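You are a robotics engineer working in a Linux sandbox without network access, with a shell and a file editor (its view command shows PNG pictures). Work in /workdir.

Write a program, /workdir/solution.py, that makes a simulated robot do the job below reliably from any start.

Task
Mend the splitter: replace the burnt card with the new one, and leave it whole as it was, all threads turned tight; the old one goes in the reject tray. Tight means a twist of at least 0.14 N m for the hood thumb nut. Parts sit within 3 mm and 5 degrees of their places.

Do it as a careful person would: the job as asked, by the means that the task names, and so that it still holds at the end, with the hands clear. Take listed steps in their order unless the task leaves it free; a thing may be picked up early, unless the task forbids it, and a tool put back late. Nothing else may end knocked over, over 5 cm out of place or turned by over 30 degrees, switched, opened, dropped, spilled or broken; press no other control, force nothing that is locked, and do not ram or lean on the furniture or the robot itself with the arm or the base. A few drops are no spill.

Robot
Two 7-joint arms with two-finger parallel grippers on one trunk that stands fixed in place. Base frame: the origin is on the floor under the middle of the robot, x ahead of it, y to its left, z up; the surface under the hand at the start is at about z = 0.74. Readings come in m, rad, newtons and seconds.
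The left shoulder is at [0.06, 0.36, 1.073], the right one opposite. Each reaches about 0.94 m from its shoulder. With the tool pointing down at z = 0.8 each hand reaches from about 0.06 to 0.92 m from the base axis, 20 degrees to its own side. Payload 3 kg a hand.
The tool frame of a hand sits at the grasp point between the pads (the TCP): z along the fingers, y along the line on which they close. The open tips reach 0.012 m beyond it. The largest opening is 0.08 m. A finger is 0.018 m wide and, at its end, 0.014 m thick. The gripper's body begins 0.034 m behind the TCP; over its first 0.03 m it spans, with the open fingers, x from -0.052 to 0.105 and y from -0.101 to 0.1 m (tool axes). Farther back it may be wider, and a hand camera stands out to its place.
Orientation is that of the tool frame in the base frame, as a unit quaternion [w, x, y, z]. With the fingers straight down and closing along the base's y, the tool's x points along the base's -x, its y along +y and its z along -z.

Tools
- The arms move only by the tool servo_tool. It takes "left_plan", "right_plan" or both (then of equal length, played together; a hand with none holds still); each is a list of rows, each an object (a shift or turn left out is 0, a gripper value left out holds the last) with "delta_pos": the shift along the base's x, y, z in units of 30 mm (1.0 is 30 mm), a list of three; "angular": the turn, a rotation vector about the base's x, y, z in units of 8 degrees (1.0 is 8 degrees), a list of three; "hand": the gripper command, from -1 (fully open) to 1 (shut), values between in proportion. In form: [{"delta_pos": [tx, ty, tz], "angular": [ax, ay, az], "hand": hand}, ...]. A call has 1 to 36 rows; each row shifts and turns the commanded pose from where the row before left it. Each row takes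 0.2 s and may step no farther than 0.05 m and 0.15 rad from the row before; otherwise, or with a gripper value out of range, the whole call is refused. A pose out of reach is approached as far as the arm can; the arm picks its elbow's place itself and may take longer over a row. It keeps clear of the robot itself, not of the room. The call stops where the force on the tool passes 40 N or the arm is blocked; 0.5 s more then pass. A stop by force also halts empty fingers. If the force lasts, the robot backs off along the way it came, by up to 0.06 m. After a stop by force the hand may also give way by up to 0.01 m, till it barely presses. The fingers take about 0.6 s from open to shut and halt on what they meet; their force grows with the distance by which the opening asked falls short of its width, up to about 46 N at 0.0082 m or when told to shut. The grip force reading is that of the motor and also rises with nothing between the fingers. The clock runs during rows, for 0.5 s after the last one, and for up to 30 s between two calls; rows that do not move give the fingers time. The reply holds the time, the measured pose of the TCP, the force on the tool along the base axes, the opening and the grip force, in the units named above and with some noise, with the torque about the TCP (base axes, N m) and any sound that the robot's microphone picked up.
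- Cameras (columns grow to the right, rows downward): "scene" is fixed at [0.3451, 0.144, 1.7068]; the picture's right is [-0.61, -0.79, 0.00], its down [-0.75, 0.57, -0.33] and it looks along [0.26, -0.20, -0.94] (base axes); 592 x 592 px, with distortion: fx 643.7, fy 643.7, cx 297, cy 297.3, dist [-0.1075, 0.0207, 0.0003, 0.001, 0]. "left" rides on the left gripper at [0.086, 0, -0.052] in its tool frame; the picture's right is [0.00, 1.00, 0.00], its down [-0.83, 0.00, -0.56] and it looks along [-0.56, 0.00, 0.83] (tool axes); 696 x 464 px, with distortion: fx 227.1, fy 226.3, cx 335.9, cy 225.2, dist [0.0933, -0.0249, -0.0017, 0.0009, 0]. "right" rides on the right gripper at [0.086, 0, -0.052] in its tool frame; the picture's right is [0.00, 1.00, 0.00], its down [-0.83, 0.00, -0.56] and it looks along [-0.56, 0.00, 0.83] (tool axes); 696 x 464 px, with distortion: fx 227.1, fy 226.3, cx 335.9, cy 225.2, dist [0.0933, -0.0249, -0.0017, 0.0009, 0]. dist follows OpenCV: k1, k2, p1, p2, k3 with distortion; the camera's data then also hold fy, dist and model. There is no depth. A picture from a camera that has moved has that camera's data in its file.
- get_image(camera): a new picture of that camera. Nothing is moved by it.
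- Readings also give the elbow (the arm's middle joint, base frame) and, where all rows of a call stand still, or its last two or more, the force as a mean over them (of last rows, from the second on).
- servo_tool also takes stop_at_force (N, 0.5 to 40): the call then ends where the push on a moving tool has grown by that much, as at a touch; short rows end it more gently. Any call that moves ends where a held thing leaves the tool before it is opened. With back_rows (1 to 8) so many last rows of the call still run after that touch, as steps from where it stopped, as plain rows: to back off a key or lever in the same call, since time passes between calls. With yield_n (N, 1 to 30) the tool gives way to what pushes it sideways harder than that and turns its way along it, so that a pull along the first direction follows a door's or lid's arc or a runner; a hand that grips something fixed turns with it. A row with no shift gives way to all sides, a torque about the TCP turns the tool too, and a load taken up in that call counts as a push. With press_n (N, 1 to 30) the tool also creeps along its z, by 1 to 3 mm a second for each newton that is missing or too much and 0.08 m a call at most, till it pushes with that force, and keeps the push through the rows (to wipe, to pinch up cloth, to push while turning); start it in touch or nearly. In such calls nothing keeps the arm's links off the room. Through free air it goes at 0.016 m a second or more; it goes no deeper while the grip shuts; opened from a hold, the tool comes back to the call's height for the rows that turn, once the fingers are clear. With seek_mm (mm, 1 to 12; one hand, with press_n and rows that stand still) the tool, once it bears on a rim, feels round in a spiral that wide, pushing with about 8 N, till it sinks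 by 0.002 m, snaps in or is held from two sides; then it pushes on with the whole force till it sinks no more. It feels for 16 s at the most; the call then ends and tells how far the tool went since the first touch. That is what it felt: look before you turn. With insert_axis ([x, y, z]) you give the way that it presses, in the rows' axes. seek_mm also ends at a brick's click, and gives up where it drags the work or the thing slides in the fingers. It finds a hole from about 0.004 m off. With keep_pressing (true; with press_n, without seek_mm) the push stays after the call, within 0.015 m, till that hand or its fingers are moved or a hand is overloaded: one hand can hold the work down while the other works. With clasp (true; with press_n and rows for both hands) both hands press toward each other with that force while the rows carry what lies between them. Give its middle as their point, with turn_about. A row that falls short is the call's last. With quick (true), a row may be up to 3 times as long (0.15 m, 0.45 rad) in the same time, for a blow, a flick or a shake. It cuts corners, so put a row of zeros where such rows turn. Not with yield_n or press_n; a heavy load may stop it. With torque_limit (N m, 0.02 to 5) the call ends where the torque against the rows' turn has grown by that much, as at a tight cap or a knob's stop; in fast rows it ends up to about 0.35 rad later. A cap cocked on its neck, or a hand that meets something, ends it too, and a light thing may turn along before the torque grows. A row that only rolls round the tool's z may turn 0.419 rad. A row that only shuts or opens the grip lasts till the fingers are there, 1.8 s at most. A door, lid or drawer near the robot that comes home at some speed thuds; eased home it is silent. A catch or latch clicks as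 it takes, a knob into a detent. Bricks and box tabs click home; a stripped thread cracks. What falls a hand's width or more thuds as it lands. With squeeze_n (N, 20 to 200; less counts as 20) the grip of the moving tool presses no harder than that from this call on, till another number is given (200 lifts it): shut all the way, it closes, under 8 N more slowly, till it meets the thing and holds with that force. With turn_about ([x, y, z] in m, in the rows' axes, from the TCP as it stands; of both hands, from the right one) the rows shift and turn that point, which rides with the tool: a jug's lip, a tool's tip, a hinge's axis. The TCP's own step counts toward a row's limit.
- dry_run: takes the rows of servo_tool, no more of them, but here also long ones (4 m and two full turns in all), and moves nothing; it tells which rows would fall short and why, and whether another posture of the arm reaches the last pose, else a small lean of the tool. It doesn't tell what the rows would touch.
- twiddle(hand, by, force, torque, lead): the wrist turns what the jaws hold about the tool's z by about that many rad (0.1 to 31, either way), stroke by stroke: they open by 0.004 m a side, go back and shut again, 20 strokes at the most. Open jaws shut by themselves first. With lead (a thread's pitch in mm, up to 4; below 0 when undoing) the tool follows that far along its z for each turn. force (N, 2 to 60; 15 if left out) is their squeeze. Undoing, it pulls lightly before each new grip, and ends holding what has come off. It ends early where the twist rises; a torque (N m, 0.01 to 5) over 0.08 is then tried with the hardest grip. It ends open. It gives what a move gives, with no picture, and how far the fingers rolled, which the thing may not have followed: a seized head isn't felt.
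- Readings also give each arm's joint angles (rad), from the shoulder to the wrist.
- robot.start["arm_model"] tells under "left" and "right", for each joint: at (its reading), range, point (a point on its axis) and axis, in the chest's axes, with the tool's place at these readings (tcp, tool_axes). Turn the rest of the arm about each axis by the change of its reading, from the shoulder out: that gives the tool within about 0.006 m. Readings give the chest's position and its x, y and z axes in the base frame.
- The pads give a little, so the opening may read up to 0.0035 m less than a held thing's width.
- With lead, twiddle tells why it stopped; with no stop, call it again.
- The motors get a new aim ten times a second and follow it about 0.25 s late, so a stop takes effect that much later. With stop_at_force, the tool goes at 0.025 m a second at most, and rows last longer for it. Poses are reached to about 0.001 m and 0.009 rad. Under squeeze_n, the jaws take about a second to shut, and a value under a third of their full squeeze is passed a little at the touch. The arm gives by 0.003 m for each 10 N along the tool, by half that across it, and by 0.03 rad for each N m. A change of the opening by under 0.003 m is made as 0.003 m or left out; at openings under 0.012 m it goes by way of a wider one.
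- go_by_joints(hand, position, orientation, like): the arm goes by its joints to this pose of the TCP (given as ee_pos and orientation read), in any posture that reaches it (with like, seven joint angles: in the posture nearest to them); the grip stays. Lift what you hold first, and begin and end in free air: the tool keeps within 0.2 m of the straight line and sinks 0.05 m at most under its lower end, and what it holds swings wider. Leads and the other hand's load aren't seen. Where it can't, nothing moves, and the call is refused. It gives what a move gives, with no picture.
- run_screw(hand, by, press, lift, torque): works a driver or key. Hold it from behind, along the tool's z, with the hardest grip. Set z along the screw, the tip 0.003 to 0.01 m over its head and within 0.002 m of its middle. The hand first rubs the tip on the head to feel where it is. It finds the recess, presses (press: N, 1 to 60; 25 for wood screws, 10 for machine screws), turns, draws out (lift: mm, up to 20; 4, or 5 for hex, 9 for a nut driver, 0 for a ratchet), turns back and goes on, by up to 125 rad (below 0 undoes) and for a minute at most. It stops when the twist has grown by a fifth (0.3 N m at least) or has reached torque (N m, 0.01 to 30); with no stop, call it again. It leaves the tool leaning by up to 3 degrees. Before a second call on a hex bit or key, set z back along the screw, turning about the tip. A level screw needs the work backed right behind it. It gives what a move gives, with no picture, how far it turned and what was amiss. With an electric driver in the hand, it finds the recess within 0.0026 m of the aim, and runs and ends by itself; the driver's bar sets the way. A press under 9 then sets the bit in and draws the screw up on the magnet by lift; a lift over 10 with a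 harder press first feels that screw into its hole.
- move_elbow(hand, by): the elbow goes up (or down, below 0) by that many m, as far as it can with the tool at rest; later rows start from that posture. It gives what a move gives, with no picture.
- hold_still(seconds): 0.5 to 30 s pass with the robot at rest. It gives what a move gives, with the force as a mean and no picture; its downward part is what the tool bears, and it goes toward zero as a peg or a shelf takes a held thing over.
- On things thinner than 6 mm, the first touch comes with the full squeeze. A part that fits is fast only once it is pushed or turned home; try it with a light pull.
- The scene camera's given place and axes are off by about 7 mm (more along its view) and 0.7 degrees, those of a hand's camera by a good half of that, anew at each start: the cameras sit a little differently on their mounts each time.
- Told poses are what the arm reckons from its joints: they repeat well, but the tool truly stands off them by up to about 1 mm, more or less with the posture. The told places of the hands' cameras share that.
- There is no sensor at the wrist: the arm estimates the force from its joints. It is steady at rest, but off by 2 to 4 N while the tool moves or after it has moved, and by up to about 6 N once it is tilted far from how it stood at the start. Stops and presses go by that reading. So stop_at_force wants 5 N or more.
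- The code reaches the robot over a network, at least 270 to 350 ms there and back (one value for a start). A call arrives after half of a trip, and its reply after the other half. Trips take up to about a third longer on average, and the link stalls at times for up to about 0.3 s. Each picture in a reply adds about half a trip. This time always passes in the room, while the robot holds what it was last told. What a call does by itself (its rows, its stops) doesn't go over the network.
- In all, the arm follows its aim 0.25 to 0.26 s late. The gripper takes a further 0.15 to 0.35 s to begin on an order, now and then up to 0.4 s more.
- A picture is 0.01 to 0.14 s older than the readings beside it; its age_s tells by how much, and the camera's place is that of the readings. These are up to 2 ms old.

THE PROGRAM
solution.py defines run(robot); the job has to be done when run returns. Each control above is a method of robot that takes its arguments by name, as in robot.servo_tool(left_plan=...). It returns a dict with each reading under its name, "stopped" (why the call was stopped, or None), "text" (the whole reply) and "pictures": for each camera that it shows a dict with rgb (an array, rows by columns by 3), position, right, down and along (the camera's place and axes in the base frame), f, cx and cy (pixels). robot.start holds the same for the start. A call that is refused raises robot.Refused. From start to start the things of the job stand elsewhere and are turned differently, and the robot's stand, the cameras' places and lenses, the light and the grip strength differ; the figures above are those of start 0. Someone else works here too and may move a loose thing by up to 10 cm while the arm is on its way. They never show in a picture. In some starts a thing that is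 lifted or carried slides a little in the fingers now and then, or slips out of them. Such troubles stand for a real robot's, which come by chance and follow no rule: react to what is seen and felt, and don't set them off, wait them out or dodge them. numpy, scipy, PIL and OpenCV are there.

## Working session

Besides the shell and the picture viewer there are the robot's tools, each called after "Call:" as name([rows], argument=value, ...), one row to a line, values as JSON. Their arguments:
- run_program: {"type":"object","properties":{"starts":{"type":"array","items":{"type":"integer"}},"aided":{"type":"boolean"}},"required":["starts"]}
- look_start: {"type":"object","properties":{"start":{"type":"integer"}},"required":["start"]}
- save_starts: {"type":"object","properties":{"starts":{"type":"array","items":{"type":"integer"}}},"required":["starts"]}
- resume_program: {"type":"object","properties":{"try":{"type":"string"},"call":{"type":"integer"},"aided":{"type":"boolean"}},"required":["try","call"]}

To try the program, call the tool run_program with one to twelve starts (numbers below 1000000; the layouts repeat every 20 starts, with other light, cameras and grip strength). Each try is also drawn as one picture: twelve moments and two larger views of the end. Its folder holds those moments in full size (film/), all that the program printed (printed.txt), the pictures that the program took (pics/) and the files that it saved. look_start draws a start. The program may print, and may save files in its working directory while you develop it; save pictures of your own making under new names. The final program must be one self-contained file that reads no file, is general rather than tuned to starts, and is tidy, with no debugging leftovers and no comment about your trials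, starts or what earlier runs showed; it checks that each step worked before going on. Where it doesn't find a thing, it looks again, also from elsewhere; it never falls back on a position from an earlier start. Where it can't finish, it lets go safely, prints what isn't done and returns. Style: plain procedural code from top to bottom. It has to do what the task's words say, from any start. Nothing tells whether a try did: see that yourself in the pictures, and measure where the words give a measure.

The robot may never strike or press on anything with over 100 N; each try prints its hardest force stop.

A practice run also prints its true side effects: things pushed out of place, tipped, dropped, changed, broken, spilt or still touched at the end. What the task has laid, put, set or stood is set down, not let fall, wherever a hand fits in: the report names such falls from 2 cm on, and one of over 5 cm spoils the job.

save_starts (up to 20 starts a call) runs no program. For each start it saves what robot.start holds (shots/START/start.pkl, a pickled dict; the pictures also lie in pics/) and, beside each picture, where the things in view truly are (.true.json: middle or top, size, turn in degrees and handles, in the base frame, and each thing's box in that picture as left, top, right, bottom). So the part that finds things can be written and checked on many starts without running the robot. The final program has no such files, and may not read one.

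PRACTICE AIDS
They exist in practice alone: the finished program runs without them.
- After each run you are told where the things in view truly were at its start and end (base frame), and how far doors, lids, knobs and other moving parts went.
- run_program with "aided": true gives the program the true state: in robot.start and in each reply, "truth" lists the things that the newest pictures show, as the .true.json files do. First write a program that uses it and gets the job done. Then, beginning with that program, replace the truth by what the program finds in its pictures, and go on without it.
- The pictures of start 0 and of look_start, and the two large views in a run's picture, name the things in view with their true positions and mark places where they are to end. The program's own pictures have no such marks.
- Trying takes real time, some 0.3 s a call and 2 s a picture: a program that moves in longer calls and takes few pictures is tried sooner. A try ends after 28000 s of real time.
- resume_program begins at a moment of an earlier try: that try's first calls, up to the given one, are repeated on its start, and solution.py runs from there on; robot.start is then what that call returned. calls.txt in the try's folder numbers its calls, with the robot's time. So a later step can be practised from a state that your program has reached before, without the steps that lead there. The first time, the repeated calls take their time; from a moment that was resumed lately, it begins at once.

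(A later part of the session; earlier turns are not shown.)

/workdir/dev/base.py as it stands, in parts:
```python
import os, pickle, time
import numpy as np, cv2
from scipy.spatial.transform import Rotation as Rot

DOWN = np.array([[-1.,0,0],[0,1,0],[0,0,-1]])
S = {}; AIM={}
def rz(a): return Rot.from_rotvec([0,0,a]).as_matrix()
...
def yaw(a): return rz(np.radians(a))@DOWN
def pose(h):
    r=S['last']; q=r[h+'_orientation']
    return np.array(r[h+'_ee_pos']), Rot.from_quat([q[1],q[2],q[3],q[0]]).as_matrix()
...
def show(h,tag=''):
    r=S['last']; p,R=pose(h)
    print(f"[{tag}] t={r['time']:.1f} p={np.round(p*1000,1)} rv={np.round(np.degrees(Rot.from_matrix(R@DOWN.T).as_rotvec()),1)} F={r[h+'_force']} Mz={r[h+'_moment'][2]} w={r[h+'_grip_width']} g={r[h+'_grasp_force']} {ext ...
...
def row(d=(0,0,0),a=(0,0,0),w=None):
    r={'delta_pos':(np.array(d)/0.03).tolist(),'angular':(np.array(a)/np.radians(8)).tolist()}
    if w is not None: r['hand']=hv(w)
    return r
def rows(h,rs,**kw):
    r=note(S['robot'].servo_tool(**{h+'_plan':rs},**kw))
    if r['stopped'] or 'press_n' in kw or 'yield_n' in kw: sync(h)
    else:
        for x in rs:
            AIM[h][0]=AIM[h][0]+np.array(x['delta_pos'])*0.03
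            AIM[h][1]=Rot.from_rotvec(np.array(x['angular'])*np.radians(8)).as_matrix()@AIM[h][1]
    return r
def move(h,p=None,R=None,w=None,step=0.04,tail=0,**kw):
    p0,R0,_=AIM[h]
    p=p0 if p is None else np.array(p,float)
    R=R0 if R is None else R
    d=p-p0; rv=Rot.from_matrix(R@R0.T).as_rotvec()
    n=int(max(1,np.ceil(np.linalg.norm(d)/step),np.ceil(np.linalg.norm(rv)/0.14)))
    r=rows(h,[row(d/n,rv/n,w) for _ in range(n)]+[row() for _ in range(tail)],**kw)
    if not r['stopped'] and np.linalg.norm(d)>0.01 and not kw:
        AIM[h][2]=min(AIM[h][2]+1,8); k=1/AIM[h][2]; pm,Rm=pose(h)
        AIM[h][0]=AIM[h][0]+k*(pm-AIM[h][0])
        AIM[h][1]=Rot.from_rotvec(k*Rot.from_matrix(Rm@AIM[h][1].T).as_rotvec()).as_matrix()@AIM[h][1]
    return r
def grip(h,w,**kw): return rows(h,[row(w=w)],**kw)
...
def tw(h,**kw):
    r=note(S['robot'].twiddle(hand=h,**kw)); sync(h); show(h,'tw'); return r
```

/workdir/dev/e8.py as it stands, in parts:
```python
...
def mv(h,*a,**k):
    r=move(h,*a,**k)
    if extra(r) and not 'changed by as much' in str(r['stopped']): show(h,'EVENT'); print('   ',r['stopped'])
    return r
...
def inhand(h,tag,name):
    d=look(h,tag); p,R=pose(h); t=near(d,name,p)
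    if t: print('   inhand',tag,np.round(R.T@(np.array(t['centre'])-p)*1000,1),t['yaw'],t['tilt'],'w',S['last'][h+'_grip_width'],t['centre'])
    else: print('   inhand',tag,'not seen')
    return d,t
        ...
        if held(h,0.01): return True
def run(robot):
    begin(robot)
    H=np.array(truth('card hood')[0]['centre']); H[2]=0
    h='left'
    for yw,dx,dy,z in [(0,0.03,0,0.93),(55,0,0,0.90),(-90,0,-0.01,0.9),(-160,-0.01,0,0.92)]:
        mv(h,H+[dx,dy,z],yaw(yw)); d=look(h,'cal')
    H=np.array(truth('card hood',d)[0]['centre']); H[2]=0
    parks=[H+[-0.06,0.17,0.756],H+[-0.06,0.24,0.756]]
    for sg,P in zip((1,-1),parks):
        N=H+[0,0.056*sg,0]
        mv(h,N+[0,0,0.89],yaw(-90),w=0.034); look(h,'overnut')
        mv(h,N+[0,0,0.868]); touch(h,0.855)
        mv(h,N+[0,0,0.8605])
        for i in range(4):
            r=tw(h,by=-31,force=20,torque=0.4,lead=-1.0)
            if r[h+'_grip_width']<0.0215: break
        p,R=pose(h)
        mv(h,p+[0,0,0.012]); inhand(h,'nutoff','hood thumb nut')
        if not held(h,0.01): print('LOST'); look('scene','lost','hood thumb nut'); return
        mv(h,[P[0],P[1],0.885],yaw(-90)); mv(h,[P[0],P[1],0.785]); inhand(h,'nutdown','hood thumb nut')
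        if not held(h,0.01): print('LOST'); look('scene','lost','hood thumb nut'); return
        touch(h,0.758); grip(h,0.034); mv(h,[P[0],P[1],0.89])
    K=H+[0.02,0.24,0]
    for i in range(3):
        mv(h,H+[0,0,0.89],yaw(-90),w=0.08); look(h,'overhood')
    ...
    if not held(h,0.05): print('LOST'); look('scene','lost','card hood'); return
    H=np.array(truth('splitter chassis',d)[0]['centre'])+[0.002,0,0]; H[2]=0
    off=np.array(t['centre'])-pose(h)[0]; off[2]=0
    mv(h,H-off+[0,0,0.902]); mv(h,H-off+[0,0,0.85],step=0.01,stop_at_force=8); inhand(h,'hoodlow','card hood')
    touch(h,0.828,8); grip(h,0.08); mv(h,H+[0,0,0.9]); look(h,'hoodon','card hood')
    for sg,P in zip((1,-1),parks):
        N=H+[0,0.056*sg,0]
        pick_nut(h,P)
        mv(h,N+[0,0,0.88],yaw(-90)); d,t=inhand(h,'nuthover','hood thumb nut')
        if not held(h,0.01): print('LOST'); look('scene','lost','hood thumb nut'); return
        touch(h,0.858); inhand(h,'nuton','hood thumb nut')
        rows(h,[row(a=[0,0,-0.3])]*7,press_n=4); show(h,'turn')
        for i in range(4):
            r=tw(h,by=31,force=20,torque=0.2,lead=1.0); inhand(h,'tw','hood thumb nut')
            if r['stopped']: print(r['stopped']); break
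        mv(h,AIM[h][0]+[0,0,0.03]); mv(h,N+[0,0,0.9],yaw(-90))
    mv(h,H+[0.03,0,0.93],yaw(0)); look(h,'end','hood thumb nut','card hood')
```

Call:
run_program(starts=[0,1,4,12,13,17], aided=true)

```text
start 0: the program ran to its end; ended at 203 s after 33 calls; force stops 1, the hardest at 47 N; side effects: none; picture: runs/008_start0/film.png
truly, at the start (base frame, m): card hood middle [0.615, 0.07, 0.821], turned -90.0 degrees; card middle [0.58, -0.093, 0.777], turned -90.0 degrees; hood thumb nut middle [0.615, 0.126, 0.852], turned -90.0 degrees; hood thumb nut middle [0.615, 0.014, 0.852], turned -90.0 degrees; reject tray top [0.655, -0.185, 0.755], turned -90.0 degrees; splitter chassis middle [0.613, 0.07, 0.802], turned -90.0 degrees; reject tray middle [0.655, -0.185, 0.762], turned -90.0 degrees; repair board middle [0.625, 0.07, 0.751], turned -90.0 degrees
truly, at the end (base frame, m): card hood middle [0.615, 0.07, 0.821], turned -90.0 degrees; card middle [0.58, -0.093, 0.777], turned -90.0 degrees; hood thumb nut middle [0.616, 0.191, 0.756], turned -139.0 degrees; hood thumb nut middle [0.615, 0.014, 0.852], turned -90.0 degrees; reject tray top [0.655, -0.185, 0.755], turned -90.0 degrees; splitter chassis middle [0.613, 0.07, 0.802], turned -90.0 degrees; repair board middle [0.625, 0.07, 0.751], turned -90.0 degrees; splitter leaflet middle [0.864, 0.023, 0.873], turned -86.0 degrees; reject tray middle [0.655, -0.185, 0.762], turned -90.0 degrees
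0  1.000e-01  1.109e+02] F=[-0.8, -0.1, 0.9] Mz=-0.04 w=0.0313 g=0.1 ['fingers rolled: -15.708', 'strokes: 6']
[tw] t=180.5 p=[615.4 126.5 871.1] rv=[-1.300e+00  1.000e-01  1.112e+02] F=[-1.4, -0.4, 0.1] Mz=0.0 w=0.0191 g=16.8 ['fingers rolled: -3.142', 'strokes: 2', 'stopped: it has come off its thread and is still held']
   inhand nutoff [0.1 0.6 8.3] 99.0 0 w 0.0186 [0.615, 0.126, 0.875]
[EVENT] t=184.0 p=[603.7 149.1 884.5] rv=[-1.200e+00  1.000e-01  1.416e+02] F=[-0.5, 0.4, -0.1] Mz=0.1 w=0.0186 g=46.1 ['left hand out of reach, approached as far as the arm can: row 5 (row 5: joint 7 at its end (1 is at the should']
    None
[EVENT] t=185.6 p=[600.9 158.4 857.8] rv=[ -2.6   2.3 141.6] F=[0.5, -0.4, 5.8] Mz=-0.02 w=0.0186 g=46.1 ['stopped in row 3 (left hand): the force on the tool passed its limit at 47 N (the readings are from after the ']
    stopped in row 3 (left hand): the force on the tool passed its limit at 47 N (the readings are from after the stop); the commanded pose is now the measured one
   inhand nutdown [-0.   0.1  8.8] 129.0 2 w 0.0186 [0.601, 0.158, 0.849]
[touch] t=187.5 p=[600.8 158.7 858.1] rv=[ -2.4   2.3 141.7] F=[-0.1, 1.9, 2.9] Mz=-0.08 w=0.0186 g=45.7 ['stopped in row 2 (left hand): the force on the tool changed by as much as was asked; the commanded pose now li']
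[EVENT] t=191.7 p=[559.6 220.1 889.2] rv=[ -2.8   1.9 151.6] F=[-1.3, 1.0, -0.5] Mz=0.08 w=0.0338 g=0.0 ['left hand out of reach, approached as far as the arm can: row 2 (row 2: joint 7 at its end (1 is at the should']
    None
[EVENT] t=193.3 p=[559.6 218.8 888.9] rv=[ -2.8   1.9 151.6] F=[-1.4, 0.8, 0.1] Mz=-0.01 w=0.0338 g=0.2 ['left hand out of reach, approached as far as the arm can: row 1 (row 1: joint 7 at its end (1 is at the should']
    None
[touch] t=195.2 p=[559.9 219.2 871. ] rv=[ -2.7   1.9 151.6] F=[0.2, -0.2, 1.6] Mz=0.03 w=0.0338 g=0.1 
[EVENT] t=196.3 p=[560.2 216.1 870.8] rv=[ -2.8   1.9 151.6] F=[-0.6, 1.2, 1.2] Mz=0.0 w=0.0338 g=0.1 ['left hand out of reach, approached as far as the arm can: row 1 (row 1: joint 7 at its end (1 is at the should']
    None
[tw] t=200.3 p=[560.2 216.2 870.7] rv=[ -2.7   1.9 151.6] F=[-0.5, 1.2, 1.2] Mz=-0.01 w=0.0 g=35.7 ['fingers rolled: 0.0', 'strokes: 0', 'stopped: the jaws are shut, and hold nothing']
   inhand nutoff [ 55.9  -6.  129.1] -139.0 0 w 0.0 [0.616, 0.191, 0.756]
LOST
     T hood thumb nut [0.616, 0.191, 0.756] -139.0 0 [0.751, 0.762]
     T hood thumb nut [0.615, 0.014, 0.852] -90.0 0 [0.847, 0.858]

start 1: the program ran to its end; ended at 198 s after 33 calls; force stops 1, the hardest at 44 N; side effects: none; picture: runs/008_start1/film.png
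truly, at the start (base frame, m): card hood middle [0.665, 0.12, 0.821], turned -90.0 degrees; card middle [0.63, -0.043, 0.777], turned -90.0 degrees; hood thumb nut middle [0.665, 0.176, 0.852], turned -90.0 degrees; hood thumb nut middle [0.665, 0.064, 0.852], turned -90.0 degrees; reject tray top [0.627, -0.141, 0.755], turned -129.0 degrees; reject tray middle [0.627, -0.141, 0.762], turned -129.0 degrees; splitter chassis middle [0.663, 0.12, 0.802], turned -90.0 degrees; repair board middle [0.675, 0.12, 0.751], turned -90.0 degrees
truly, at the end (base frame, m): card hood middle [0.665, 0.12, 0.821], turned -90.0 degrees; card middle [0.63, -0.042, 0.777], turned -90.0 degrees; hood thumb nut middle [0.65, 0.209, 0.8], turned 142.0 degrees; hood thumb nut middle [0.665, 0.064, 0.852], turned -90.0 degrees; reject tray top [0.627, -0.141, 0.755], turned -129.0 degrees; splitter chassis middle [0.663, 0.12, 0.802], turned -90.0 degrees; repair board middle [0.675, 0.12, 0.751], turned -90.0 degrees; reject tray middle [0.627, -0.141, 0.762], turned -129.0 degrees; splitter leaflet middle [0.913, 0.087, 0.873], turned -91.0 degrees
']
[tw] t=159.5 p=[665.1 176.2 866.2] rv=[  0.    0.  110.7] F=[0.6, 1.3, 0.6] Mz=0.06 w=0.0315 g=0.1 ['fingers rolled: -15.708', 'strokes: 6']
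[tw] t=177.5 p=[665.2 177.2 872.2] rv=[1.000e-01 0.000e+00 1.108e+02] F=[0.5, 1.5, -1.1] Mz=0.12 w=0.0192 g=16.6 ['fingers rolled: -3.142', 'strokes: 2', 'stopped: it has come off its thread and is still held']
   inhand nutoff [0.6 0.2 9.1] 107.0 0 w 0.0189 [0.665, 0.177, 0.875]
[EVENT] t=180.9 p=[651.7 201.6 883.9] rv=[  0.2   0.5 145.3] F=[0.7, 1.5, -1.4] Mz=0.01 w=0.0189 g=43.9 ['left hand out of reach, approached as far as the arm can: row 5 (row 5: joint 7 at its end (1 is at the should']
    None
[EVENT] t=182.4 p=[649.3 209.6 858.2] rv=[ -1.4   2.4 145. ] F=[1.7, 1.4, 4.2] Mz=0.18 w=0.0189 g=43.9 ['stopped in row 3 (left hand): the force on the tool passed its limit at 44 N (the readings are from after the ']
    stopped in row 3 (left hand): the force on the tool passed its limit at 44 N (the readings are from after the stop); the commanded pose is now the measured one
   inhand nutdown [ 0.7 -0.1  9.2] 142.0 2 w 0.0189 [0.65, 0.209, 0.849]
[touch] t=184.2 p=[649.4 209.7 858.6] rv=[ -1.4   2.  145.1] F=[3.0, 2.0, 0.8] Mz=0.19 w=0.0189 g=43.9 ['stopped in row 2 (left hand): the force on the tool changed by as much as was asked; the commanded pose now li']
[EVENT] t=188.2 p=[609.9 269.6 890. ] rv=[ -1.6   2.1 155.7] F=[0.3, 1.9, -1.7] Mz=0.12 w=0.0339 g=0.0 ['left hand out of reach, approached as far as the arm can: row 2 (row 2: joint 7 at its end (1 is at the should']
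    None
[EVENT] t=189.6 p=[610.3 269.3 889.3] rv=[ -1.6   2.1 155.7] F=[0.3, 1.5, -2.6] Mz=0.05 w=0.0339 g=0.1 ['left hand out of reach, approached as far as the arm can: row 1 (row 1: joint 7 at its end (1 is at the should']
    None
[touch] t=191.4 p=[610.4 269.3 870.7] rv=[ -1.6   2.2 155.6] F=[1.1, 0.6, -1.3] Mz=0.01 w=0.0339 g=0.2 
[EVENT] t=192.5 p=[610.5 265.4 871.1] rv=[ -1.6   2.1 155.1] F=[1.3, 0.9, -1.4] Mz=-0.04 w=0.0339 g=0.1 ['left hand out of reach, approached as far as the arm can: row 1 (row 1: joint 7 at its end (1 is at the should']
    None
[tw] t=196.3 p=[610.5 265.5 871.1] rv=[ -1.6   2.2 155.2] F=[1.4, 1.0, -1.4] Mz=-0.05 w=0.0 g=30.4 ['fingers rolled: 0.0', 'strokes: 0', 'stopped: the jaws are shut, and hold nothing']
   inhand nutoff [57.4 32.7 85.2] 142.0 0 w 0.0 [0.65, 0.209, 0.8]
LOST
     T hood thumb nut [0.65, 0.209, 0.8] 142.0 0 [0.795, 0.806]
     T hood thumb nut [0.665, 0.064, 0.852] -90.0 0 [0.847, 0.858]

start 4: the program ran to its end; ended at 199 s after 33 calls; force stops 1, the hardest at 52 N; side effects: none; picture: runs/008_start4/film.png
truly, at the start (base frame, m): card hood middle [0.615, 0.12, 0.821], turned -90.0 degrees; card middle [0.58, -0.043, 0.777], turned -90.0 degrees; hood thumb nut middle [0.615, 0.176, 0.852], turned -90.0 degrees; hood thumb nut middle [0.615, 0.064, 0.852], turned -90.0 degrees; reject tray top [0.572, -0.122, 0.755], turned -157.0 degrees; reject tray middle [0.572, -0.122, 0.762], turned -157.0 degrees; splitter chassis middle [0.613, 0.12, 0.802], turned -90.0 degrees; repair board middle [0.625, 0.12, 0.751], turned -90.0 degrees; splitter leaflet middle [0.866, 0.146, 0.873], turned -89.0 degrees
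truly, at the end (base frame, m): card hood middle [0.615, 0.12, 0.821], turned -90.0 degrees; card middle [0.58, -0.042, 0.777], turned -90.0 degrees; hood thumb nut middle [0.602, 0.204, 0.8], turned 139.0 degrees; hood thumb nut middle [0.615, 0.064, 0.852], turned -90.0 degrees; reject tray top [0.572, -0.122, 0.755], turned -157.0 degrees; splitter chassis middle [0.613, 0.12, 0.802], turned -90.0 degrees; repair board middle [0.625, 0.12, 0.751], turned -90.0 degrees; reject tray middle [0.572, -0.122, 0.762], turned -157.0 degrees; splitter leaflet middle [0.866, 0.146, 0.873], turned -89.0 degrees
 6']
[tw] t=159.8 p=[614.9 176.2 864.2] rv=[  0.6   1.1 121.4] F=[-0.5, 0.9, -1.1] Mz=0.04 w=0.0312 g=0.1 ['fingers rolled: -15.708', 'strokes: 6']
[tw] t=177.6 p=[614.3 176.6 869.3] rv=[  0.4   1.1 121.6] F=[0.9, 0.5, -0.3] Mz=0.05 w=0.0192 g=18.6 ['fingers rolled: -3.142', 'strokes: 2', 'stopped: it has come off its thread and is still held']
   inhand nutoff [0.3 0.5 6.7] 114.0 0 w 0.0189 [0.614, 0.176, 0.875]
[EVENT] t=181.0 p=[603.9 195.5 882.5] rv=[  0.2   1.1 147.1] F=[0.7, -0.5, -0.2] Mz=-0.07 w=0.0189 g=38.7 ['left hand out of reach, approached as far as the arm can: row 4 (row 4: joint 7 at its end (1 is at the should']
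    None
[EVENT] t=182.4 p=[601.7 205.3 858.6] rv=[ -0.9   2.5 146.8] F=[0.2, -2.5, 4.5] Mz=-0.02 w=0.0189 g=38.5 ['stopped in row 3 (left hand): the force on the tool passed its limit at 52 N (the readings are from after the ']
    stopped in row 3 (left hand): the force on the tool passed its limit at 52 N (the readings are from after the stop); the commanded pose is now the measured one
   inhand nutdown [ 0.3 -0.1  6.6] 139.0 1 w 0.0189 [0.602, 0.205, 0.852]
[touch] t=184.2 p=[601.9 205.8 858.8] rv=[ -0.9   2.3 146.8] F=[1.4, -0.8, 2.1] Mz=-0.02 w=0.0189 g=38.8 ['stopped in row 2 (left hand): the force on the tool changed by as much as was asked; the commanded pose now li']
[EVENT] t=188.3 p=[560.  269.4 889.8] rv=[ -1.1   2.1 157.3] F=[0.4, 0.7, 0.1] Mz=-0.01 w=0.0339 g=0.0 ['left hand out of reach, approached as far as the arm can: row 2 (row 2: joint 7 at its end (1 is at the should']
    None
[EVENT] t=190.0 p=[560.7 266.7 888.2] rv=[ -1.1   2.2 157.1] F=[0.6, 0.2, 0.6] Mz=0.03 w=0.0339 g=0.0 ['left hand out of reach, approached as far as the arm can: row 1 (row 1: joint 7 at its end (1 is at the should']
    None
[touch] t=191.8 p=[561.1 266.9 870.8] rv=[ -1.1   2.2 157.1] F=[0.4, -0.8, 1.8] Mz=0.11 w=0.0339 g=0.0 
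[EVENT] t=192.9 p=[561.3 263.4 870.9] rv=[ -1.1   2.2 156.7] F=[-0.6, -0.1, 0.4] Mz=0.14 w=0.0339 g=0.0 ['left hand out of reach, approached as far as the arm can: row 1 (row 1: joint 7 at its end (1 is at the should']
    None
[tw] t=196.4 p=[561.4 263.4 870.9] rv=[ -1.1   2.2 156.7] F=[-0.5, -0.1, 0.4] Mz=0.13 w=0.0 g=25.2 ['fingers rolled: 0.0', 'strokes: 0', 'stopped: the jaws are shut, and hold nothing']
   inhand nutoff [59.3 36.5 84.5] 139.0 0 w 0.0 [0.602, 0.204, 0.8]
LOST
     T hood thumb nut [0.602, 0.204, 0.8] 139.0 0 [0.795, 0.806]
     T hood thumb nut [0.615, 0.064, 0.852] -90.0 0 [0.847, 0.858]

start 12: the program ran to its end; ended at 203 s after 33 calls; force stops 1, the hardest at 45 N; side effects: none; picture: runs/008_start12/film.png
truly, at the start (base frame, m): card hood middle [0.715, 0.07, 0.821], turned -90.0 degrees; card middle [0.68, -0.093, 0.777], turned -90.0 degrees; hood thumb nut middle [0.715, 0.126, 0.852], turned -90.0 degrees; hood thumb nut middle [0.715, 0.014, 0.852], turned -90.0 degrees; reject tray top [0.755, -0.185, 0.755], turned -90.0 degrees; reject tray middle [0.755, -0.185, 0.762], turned -90.0 degrees; splitter chassis middle [0.713, 0.07, 0.802], turned -90.0 degrees; repair board middle [0.725, 0.07, 0.751], turned -90.0 degrees
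truly, at the end (base frame, m): card hood middle [0.714, 0.07, 0.821], turned -89.0 degrees; card middle [0.68, -0.093, 0.777], turned -90.0 degrees; hood thumb nut middle [0.653, 0.221, 0.756], turned -39.0 degrees; hood thumb nut middle [0.715, 0.014, 0.852], turned -89.0 degrees; reject tray top [0.755, -0.185, 0.755], turned -90.0 degrees; splitter chassis middle [0.712, 0.07, 0.802], turned -89.0 degrees; repair board middle [0.725, 0.07, 0.751], turned -90.0 degrees; splitter leaflet middle [0.964, 0.085, 0.873], turned -88.0 degrees; reject tray middle [0.755, -0.185, 0.762], turned -90.0 degrees
] t=161.7 p=[714.9 126.8 868.5] rv=[  0.4  -0.4 100.4] F=[-1.6, -0.5, -0.4] Mz=0.11 w=0.0314 g=0.1 ['fingers rolled: -15.708', 'strokes: 6']
[tw] t=179.8 p=[714.8 127.3 874.2] rv=[  0.4   0.  100.4] F=[0.3, -1.0, -0.4] Mz=-0.13 w=0.0192 g=17.5 ['fingers rolled: -3.142', 'strokes: 2', 'stopped: it has come off its thread and is still held']
   inhand nutoff [ 0.8  0.1 11.8] 97.0 0 w 0.0187 [0.715, 0.126, 0.875]
[EVENT] t=183.6 p=[702.9 150.5 887.1] rv=[  0.4   0.  136.7] F=[-0.9, 0.1, 1.0] Mz=0.0 w=0.0185 g=49.1 ['left hand out of reach, approached as far as the arm can: row 6 (row 6: joint 7 at its end (1 is at the should']
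    None
[EVENT] t=185.1 p=[699.3 161.6 855.2] rv=[ -1.2   1.5 136.6] F=[0.5, 1.8, 1.3] Mz=-0.04 w=0.0185 g=48.9 ['stopped in row 3 (left hand): the force on the tool passed its limit at 45 N (the readings are from after the ']
    stopped in row 3 (left hand): the force on the tool passed its limit at 45 N (the readings are from after the stop); the commanded pose is now the measured one
   inhand nutdown [ 0.6 -0.2 12.2] 134.0 2 w 0.0185 [0.7, 0.161, 0.843]
[touch] t=187.6 p=[699.  161.5 841.3] rv=[ -1.2   1.3 136.6] F=[0.0, 0.8, 0.7] Mz=0.04 w=0.0185 g=48.9 ['stopped in row 6 (left hand): the force on the tool changed by as much as was asked; the commanded pose now li']
[EVENT] t=191.9 p=[659.6 220.3 890.1] rv=[ -1.2   1.5 147.5] F=[-1.9, 0.7, 0.6] Mz=0.0 w=0.0346 g=0.1 ['left hand out of reach, approached as far as the arm can: row 2 (row 2: joint 7 at its end (1 is at the should']
    None
[EVENT] t=193.6 p=[660.8 217.5 888.7] rv=[ -1.2   1.5 147.4] F=[-1.4, -0.6, 0.3] Mz=0.04 w=0.0346 g=0.0 ['left hand out of reach, approached as far as the arm can: row 1 (row 1: joint 7 at its end (1 is at the should']
    None
[touch] t=195.4 p=[661.  217.7 870.6] rv=[ -1.2   1.5 147.4] F=[-0.4, 1.3, 1.0] Mz=-0.12 w=0.0346 g=0.1 
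[EVENT] t=196.5 p=[661.  215.3 870.6] rv=[ -1.2   1.5 147.4] F=[-0.3, 0.3, 1.1] Mz=0.04 w=0.0346 g=0.0 ['left hand out of reach, approached as far as the arm can: row 1 (row 1: joint 7 at its end (1 is at the should']
    None
[tw] t=200.4 p=[661.  215.4 870.6] rv=[ -1.2   1.5 147.4] F=[-0.3, 0.4, 1.1] Mz=0.03 w=0.0 g=18.7 ['fingers rolled: 0.0', 'strokes: 0', 'stopped: the jaws are shut, and hold nothing']
   inhand nutoff [-12.3  -2.  126.7] -39.0 180 w 0.0 [0.653, 0.221, 0.756]
LOST
     T hood thumb nut [0.653, 0.221, 0.756] -39.0 180 [0.751, 0.762]
     T hood thumb nut [0.715, 0.014, 0.852] -89.0 0 [0.847, 0.858]

start 13: the program ran to its end; ended at 204 s after 33 calls; force stops 1, the hardest at 40 N; side effects: none; picture: runs/008_start13/film.png
truly, at the start (base frame, m): card hood middle [0.615, 0.12, 0.821], turned -90.0 degrees; card middle [0.58, -0.043, 0.777], turned -90.0 degrees; hood thumb nut middle [0.615, 0.176, 0.852], turned -90.0 degrees; hood thumb nut middle [0.615, 0.064, 0.852], turned -90.0 degrees; reject tray top [0.575, -0.136, 0.755], turned 157.0 degrees; reject tray middle [0.575, -0.136, 0.762], turned 157.0 degrees; splitter chassis middle [0.613, 0.12, 0.802], turned -90.0 degrees; repair board middle [0.625, 0.12, 0.751], turned -90.0 degrees; splitter leaflet middle [0.867, 0.167, 0.873], turned -93.0 degrees
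truly, at the end (base frame, m): card hood middle [0.615, 0.12, 0.821], turned -90.0 degrees; card middle [0.615, 0.147, 0.819], turned -90.0 degrees; card middle [0.58, -0.043, 0.777], turned -90.0 degrees; hood thumb nut middle [0.6, 0.204, 0.8], turned 142.0 degrees; hood thumb nut middle [0.615, 0.064, 0.852], turned -90.0 degrees; reject tray top [0.575, -0.136, 0.755], turned 157.0 degrees; splitter chassis middle [0.613, 0.12, 0.802], turned -90.0 degrees; repair board middle [0.625, 0.12, 0.751], turned -90.0 degrees; splitter leaflet middle [0.867, 0.167, 0.873], turned -93.0 degrees; reject tray middle [0.575, -0.136, 0.762], turned 157.0 degrees
rokes: 6']
[tw] t=163.4 p=[614.8 175.9 864.9] rv=[ -0.6  -0.4 120.5] F=[0.0, -3.5, 0.7] Mz=0.01 w=0.0313 g=0.0 ['fingers rolled: -15.708', 'strokes: 6']
[tw] t=181.5 p=[615.  176.7 870.3] rv=[ -0.6  -0.3 120.7] F=[-1.1, 0.1, -0.5] Mz=-0.14 w=0.0194 g=17.6 ['fingers rolled: -3.142', 'strokes: 2', 'stopped: it has come off its thread and is still held']
   inhand nutoff [ 0.4 -0.   7.9] 117.0 0 w 0.0187 [0.615, 0.176, 0.875]
[EVENT] t=185.7 p=[604.5 195.3 883.3] rv=[ -0.6   0.2 146.2] F=[0.2, -1.0, 1.9] Mz=0.03 w=0.0187 g=44.6 ['left hand out of reach, approached as far as the arm can: row 4 (row 4: joint 7 at its end (1 is at the should']
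    None
[EVENT] t=187.0 p=[600.3 204.2 859. ] rv=[ -0.6   0.2 146.4] F=[-0.1, -0.3, 4.6] Mz=0.02 w=0.0187 g=44.6 ['stopped in row 3 (left hand): the force on the tool passed its limit at 40 N (the readings are from after the ']
    stopped in row 3 (left hand): the force on the tool passed its limit at 40 N (the readings are from after the stop); the commanded pose is now the measured one
   inhand nutdown [-0.2  0.3  8. ] 142.0 0 w 0.0187 [0.6, 0.204, 0.851]
[touch] t=188.9 p=[600.3 204.7 859.1] rv=[ -0.5   0.  146.3] F=[-0.7, 0.2, 3.2] Mz=0.11 w=0.0187 g=45.1 ['stopped in row 2 (left hand): the force on the tool changed by as much as was asked; the commanded pose now li']
[EVENT] t=193.1 p=[560.8 269.2 890.1] rv=[ -0.6  -0.2 156.9] F=[0.6, -2.7, 1.6] Mz=-0.03 w=0.0338 g=0.0 ['left hand out of reach, approached as far as the arm can: row 2 (row 2: joint 7 at its end (1 is at the should']
    None
[EVENT] t=194.8 p=[561.1 265.8 888.6] rv=[ -0.6   0.  156.8] F=[0.1, 0.0, 1.0] Mz=0.15 w=0.0338 g=0.1 ['left hand out of reach, approached as far as the arm can: row 1 (row 1: joint 2, 7 at its end (1 is at the sho']
    None
[touch] t=196.7 p=[561.4 266.3 870.7] rv=[ -0.3   0.2 156.5] F=[0.5, -0.5, 1.0] Mz=0.16 w=0.0338 g=0.0 
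[EVENT] t=197.8 p=[561.7 264.5 870.5] rv=[ -0.3   0.  156.5] F=[0.1, 0.6, 0.7] Mz=-0.02 w=0.0338 g=0.1 ['left hand out of reach, approached as far as the arm can: row 1 (row 1: joint 7 at its end (1 is at the should']
    None
[tw] t=201.7 p=[561.7 264.6 870.5] rv=[ -0.3   0.  156.5] F=[0.1, 0.5, 0.8] Mz=-0.02 w=0.0 g=16.1 ['fingers rolled: 0.0', 'strokes: 0', 'stopped: the jaws are shut, and hold nothing']
   inhand nutoff [59.  40.  82.8] 142.0 0 w 0.0 [0.6, 0.204, 0.8]
LOST
     T hood thumb nut [0.6, 0.204, 0.8] 142.0 0 [0.795, 0.806]
     T hood thumb nut [0.615, 0.064, 0.852] -90.0 0 [0.847, 0.858]

start 17: the program ran to its end; ended at 203 s after 33 calls; force stops 1, the hardest at 40 N; side effects: none; picture: runs/008_start17/film.png
truly, at the start (base frame, m): card hood middle [0.665, 0.07, 0.821], turned -90.0 degrees; card middle [0.63, -0.093, 0.777], turned -90.0 degrees; hood thumb nut middle [0.665, 0.126, 0.852], turned -90.0 degrees; hood thumb nut middle [0.665, 0.014, 0.852], turned -90.0 degrees; reject tray top [0.598, -0.163, 0.755], turned 179.0 degrees; reject tray middle [0.598, -0.163, 0.762], turned 179.0 degrees; splitter chassis middle [0.663, 0.07, 0.802], turned -90.0 degrees; repair board middle [0.675, 0.07, 0.751], turned -90.0 degrees; splitter leaflet middle [0.918, 0.097, 0.873], turned -95.0 degrees
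truly, at the end (base frame, m): card hood middle [0.665, 0.07, 0.821], turned -90.0 degrees; card middle [0.665, 0.098, 0.819], turned -90.0 degrees; card middle [0.63, -0.092, 0.777], turned -90.0 degrees; hood thumb nut middle [0.65, 0.152, 0.8], turned 126.0 degrees; hood thumb nut middle [0.665, 0.014, 0.852], turned -90.0 degrees; reject tray top [0.598, -0.163, 0.755], turned 179.0 degrees; splitter chassis middle [0.663, 0.07, 0.802], turned -90.0 degrees; repair board middle [0.675, 0.07, 0.751], turned -90.0 degrees; splitter leaflet middle [0.918, 0.097, 0.873], turned -95.0 degrees; reject tray middle [0.598, -0.163, 0.762], turned 179.0 degrees
5. ] rv=[  0.    0.8 112. ] F=[1.2, 0.5, -3.7] Mz=-0.12 w=0.0312 g=0.1 ['fingers rolled: -15.708', 'strokes: 6']
[tw] t=181.5 p=[664.3 127.4 870.2] rv=[ -0.3   1.2 112.2] F=[1.4, 0.8, -3.6] Mz=-0.09 w=0.0191 g=15.4 ['fingers rolled: -3.142', 'strokes: 2', 'stopped: it has come off its thread and is still held']
   inhand nutoff [ 0.8 -0.4  7. ] 98.0 0 w 0.0187 [0.665, 0.127, 0.875]
[EVENT] t=184.9 p=[653.2 145.  882.2] rv=[-1.000e-01  1.200e+00  1.395e+02] F=[-1.0, 0.7, -1.4] Mz=-0.07 w=0.0187 g=53.9 ['left hand out of reach, approached as far as the arm can: row 4 (row 4: joint 7 at its end (1 is at the should']
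    None
[EVENT] t=186.1 p=[649.9 152.7 858.1] rv=[-1.000e-01  1.200e+00  1.396e+02] F=[-0.8, -1.7, 2.8] Mz=-0.03 w=0.0187 g=52.8 ['stopped in row 3 (left hand): the force on the tool passed its limit at 40 N (the readings are from after the ']
    stopped in row 3 (left hand): the force on the tool passed its limit at 40 N (the readings are from after the stop); the commanded pose is now the measured one
   inhand nutdown [0.5 0.4 8.1] 126.0 0 w 0.0187 [0.65, 0.152, 0.85]
[touch] t=187.9 p=[649.8 152.9 858.1] rv=[  0.    1.  139.6] F=[-0.1, -0.7, 1.1] Mz=-0.08 w=0.0187 g=53.1 ['stopped in row 2 (left hand): the force on the tool changed by as much as was asked; the commanded pose now li']
[EVENT] t=192.1 p=[609.7 221.6 889.7] rv=[  0.    1.2 150. ] F=[-1.3, 0.2, -0.5] Mz=-0.06 w=0.0337 g=0.1 ['left hand out of reach, approached as far as the arm can: row 2 (row 2: joint 7 at its end (1 is at the should']
    None
[EVENT] t=193.7 p=[610.2 219.7 888.8] rv=[  0.    1.4 150. ] F=[-1.1, 0.3, -0.1] Mz=-0.11 w=0.0337 g=0.0 ['left hand out of reach, approached as far as the arm can: row 1 (row 1: joint 7 at its end (1 is at the should']
    None
[touch] t=195.5 p=[610.2 219.9 871.7] rv=[  0.    1.4 150. ] F=[-1.0, 1.2, 0.5] Mz=0.01 w=0.0337 g=0.1 
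[EVENT] t=196.6 p=[610.  218.5 870.7] rv=[  0.2   1.4 149.4] F=[-1.1, 0.7, -0.3] Mz=-0.17 w=0.0337 g=0.1 ['left hand out of reach, approached as far as the arm can: row 1 (row 1: joint 7 at its end (1 is at the should']
    None
[tw] t=200.7 p=[609.9 218.8 871. ] rv=[  0.2   1.4 149.5] F=[-1.1, 0.5, -0.5] Mz=-0.15 w=0.0 g=40.5 ['fingers rolled: 0.0', 'strokes: 0', 'stopped: the jaws are shut, and hold nothing']
   inhand nutoff [68.3 35.9 84. ] 126.0 0 w 0.0 [0.65, 0.152, 0.8]
LOST
     T hood thumb nut [0.65, 0.152, 0.8] 126.0 0 [0.795, 0.806]
     T hood thumb nut [0.665, 0.014, 0.852] -90.0 0 [0.847, 0.858]
```

```bash
cd /workdir; python3 - <<'EOF'
s=open('dev/base.py').read()
a=s.index("    d=p-p0; rv=Rot"); b=s.index("    if not r['stopped'] and np.linalg.norm(d)>0.01")
s=s[:a]+'''    d=p-p0
    q=Rot.from_matrix(R@R0.T).as_quat(); tws=2*np.arctan2(q[2],q[3])
    q7=S['last'][h+'_joint angles'][6]; sg=1 if h=='left' else -1
    tws=min((tws+k*2*np.pi for k in (-1,0,1)),key=lambda t:abs(q7+sg*t+0.785))
    sw=Rot.from_matrix(R@R0.T@rz(-tws)).as_rotvec()
    lim=0.4 if np.linalg.norm(sw)<0.02 and R0[2,2]<-0.9997 else 0.14
    n=int(max(1,np.ceil(np.linalg.norm(d)/step),np.ceil((abs(tws)+np.linalg.norm(sw))/lim)))
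    if lim>0.2 and abs(tws)/n>0.14:
        rs=[row(d/n,R0[:,2]*-tws/n,w) for _ in range(n)]
        R1=Rot.from_rotvec(R0[:,2]*-tws).as_matrix()@R0
        rs.append(row(a=Rot.from_matrix(R@R1.T).as_rotvec()))
    else:
        Rs=[Rot.from_rotvec(sw*i/n).as_matrix()@rz(tws*i/n) for i in range(n+1)]
        rs=[row(d/n,Rot.from_matrix(Rs[i+1]@Rs[i].T).as_rotvec(),w) for i in range(n)]
    r=rows(h,rs+[row() for _ in range(tail)],**kw)
'''+s[b:]
s=s.replace("import numpy as np, cv2\n","import numpy as np, cv2\nnp.set_printoptions(suppress=True)\n")
open('dev/base.py','w').write(s)
s=open('dev/e8.py').read()
s=s.replace('''        for i in range(4):
            r=tw(h,by=-31,force=20,torque=0.4,lead=-1.0)
            if r[h+'_grip_width']<0.0215: break
''','''        for i in range(12):
            mv(h,N+[0,0,0.8605+min(i*0.000667,0.005)],yaw(-190),w=0.03)
            stroke(h,1); show(h,'undo')
            if i>=5:
                z=pose(h)[0][2]; r=mv(h,AIM[h][0]+[0,0,0.005],step=0.0025,stop_at_force=6); show(h,'pull')
                if pose(h)[0][2]-z>0.003: break
            grip(h,0.03)
''')
s=s.replace('''        rows(h,[row(a=[0,0,-0.3])]*7,press_n=4); show(h,'turn')
''','''        z0=pose(h)[0][2]
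        rows(h,[row(a=[0,0,-0.3])]*12,press_n=4); show(h,'turn')
        z=pose(h)[0][2]; r=mv(h,AIM[h][0]+[0,0,0.005],step=0.0025,stop_at_force=6); show(h,'pull')
        if pose(h)[0][2]-z>0.003: print('NOT ENGAGED'); return
        for i in range(6):
            grip(h,0.03); mv(h,N+[0,0,z0-0.001-i*0.000667],yaw(50),w=0.03)
            stroke(h,-1); show(h,'do')
        grip(h,0.03); inhand(h,'before tw','hood thumb nut'); mv(h,N+[0,0,0.8612],yaw(0),w=0.03)
''')
s=s.replace("mv(h,N+[0,0,0.88],yaw(-90)); d,t=inhand(h,'nuthover'","mv(h,N+[0,0,0.88],yaw(20)); d,t=inhand(h,'nuthover'")
s=s.replace("def run(robot):",'''def stroke(h,sg):
    ax=-AIM[h][1][:,2]
    return rows(h,[row(w=0)]+[row([0,0,sg*0.0000667],ax*sg*0.415) for _ in range(10)])
def run(robot):''')
open('dev/e8.py','w').write(s)
EOF
cat dev/base.py dev/e8.py > solution.py
```

```text
(no output)
```

Call:
run_program(starts=[0,12], aided=true)

```text
start 0: the program crashed; ended at 3 s after 3 calls; force stops 0; side effects: none; picture: runs/009_start0/film.png
truly, at the start (base frame, m): card hood middle [0.615, 0.07, 0.821], turned -90.0 degrees; card middle [0.58, -0.093, 0.777], turned -90.0 degrees; hood thumb nut middle [0.615, 0.126, 0.852], turned -90.0 degrees; hood thumb nut middle [0.615, 0.014, 0.852], turned -90.0 degrees; reject tray top [0.655, -0.185, 0.755], turned -90.0 degrees; splitter chassis middle [0.613, 0.07, 0.802], turned -90.0 degrees; reject tray middle [0.655, -0.185, 0.762], turned -90.0 degrees; repair board middle [0.625, 0.07, 0.751], turned -90.0 degrees
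truly, at the end (base frame, m): card hood middle [0.615, 0.07, 0.821], turned -90.0 degrees; card middle [0.58, -0.093, 0.777], turned -90.0 degrees; hood thumb nut middle [0.615, 0.126, 0.852], turned -90.0 degrees; hood thumb nut middle [0.615, 0.014, 0.852], turned -90.0 degrees; reject tray top [0.655, -0.185, 0.755], turned -90.0 degrees; splitter chassis middle [0.613, 0.07, 0.802], turned -90.0 degrees; repair board middle [0.625, 0.07, 0.751], turned -90.0 degrees; splitter leaflet middle [0.864, 0.023, 0.873], turned -86.0 degrees; reject tray middle [0.655, -0.185, 0.762], turned -90.0 degrees
Traceback (most recent call last):
  File "solution.py", line 113, in run
    mv(h,H+[dx,dy,z],yaw(yw)); d=look(h,'cal')
    ~~^^^^^^^^^^^^^^^^^^^^^^^
  File "solution.py", line 85, in mv
    r=move(h,*a,**k)
  File "solution.py", line 54, in move
    r=rows(h,rs+[row() for _ in range(tail)],**kw)
  File "solution.py", line 29, in rows
    r=note(S['robot'].servo_tool(**{h+'_plan':rs},**kw))
           ~~~~~~~~~~~~~~~~~~~~~^^^^^^^^^^^^^^^^^^^^^^^
Refused: row 1 steps farther than a row can; nothing moved

start 12: the program crashed; ended at 4 s after 3 calls; force stops 0; side effects: none; picture: runs/009_start12/film.png
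truly, at the start (base frame, m): card hood middle [0.715, 0.07, 0.821], turned -90.0 degrees; card middle [0.68, -0.093, 0.777], turned -90.0 degrees; hood thumb nut middle [0.715, 0.126, 0.852], turned -90.0 degrees; hood thumb nut middle [0.715, 0.014, 0.852], turned -90.0 degrees; reject tray top [0.755, -0.185, 0.755], turned -90.0 degrees; reject tray middle [0.755, -0.185, 0.762], turned -90.0 degrees; splitter chassis middle [0.713, 0.07, 0.802], turned -90.0 degrees; repair board middle [0.725, 0.07, 0.751], turned -90.0 degrees
truly, at the end (base frame, m): card hood middle [0.715, 0.07, 0.821], turned -90.0 degrees; card middle [0.68, -0.093, 0.777], turned -90.0 degrees; hood thumb nut middle [0.715, 0.126, 0.852], turned -90.0 degrees; hood thumb nut middle [0.715, 0.014, 0.852], turned -90.0 degrees; reject tray top [0.755, -0.185, 0.755], turned -90.0 degrees; splitter chassis middle [0.713, 0.07, 0.802], turned -90.0 degrees; repair board middle [0.725, 0.07, 0.751], turned -90.0 degrees; splitter leaflet middle [0.964, 0.085, 0.873], turned -88.0 degrees; reject tray middle [0.755, -0.185, 0.762], turned -90.0 degrees
Traceback (most recent call last):
  File "solution.py", line 113, in run
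    mv(h,H+[dx,dy,z],yaw(yw)); d=look(h,'cal')
    ~~^^^^^^^^^^^^^^^^^^^^^^^
  File "solution.py", line 85, in mv
    r=move(h,*a,**k)
  File "solution.py", line 54, in move
    r=rows(h,rs+[row() for _ in range(tail)],**kw)
  File "solution.py", line 29, in rows
    r=note(S['robot'].servo_tool(**{h+'_plan':rs},**kw))
           ~~~~~~~~~~~~~~~~~~~~~^^^^^^^^^^^^^^^^^^^^^^^
Refused: row 1 steps farther than a row can; nothing moved
```

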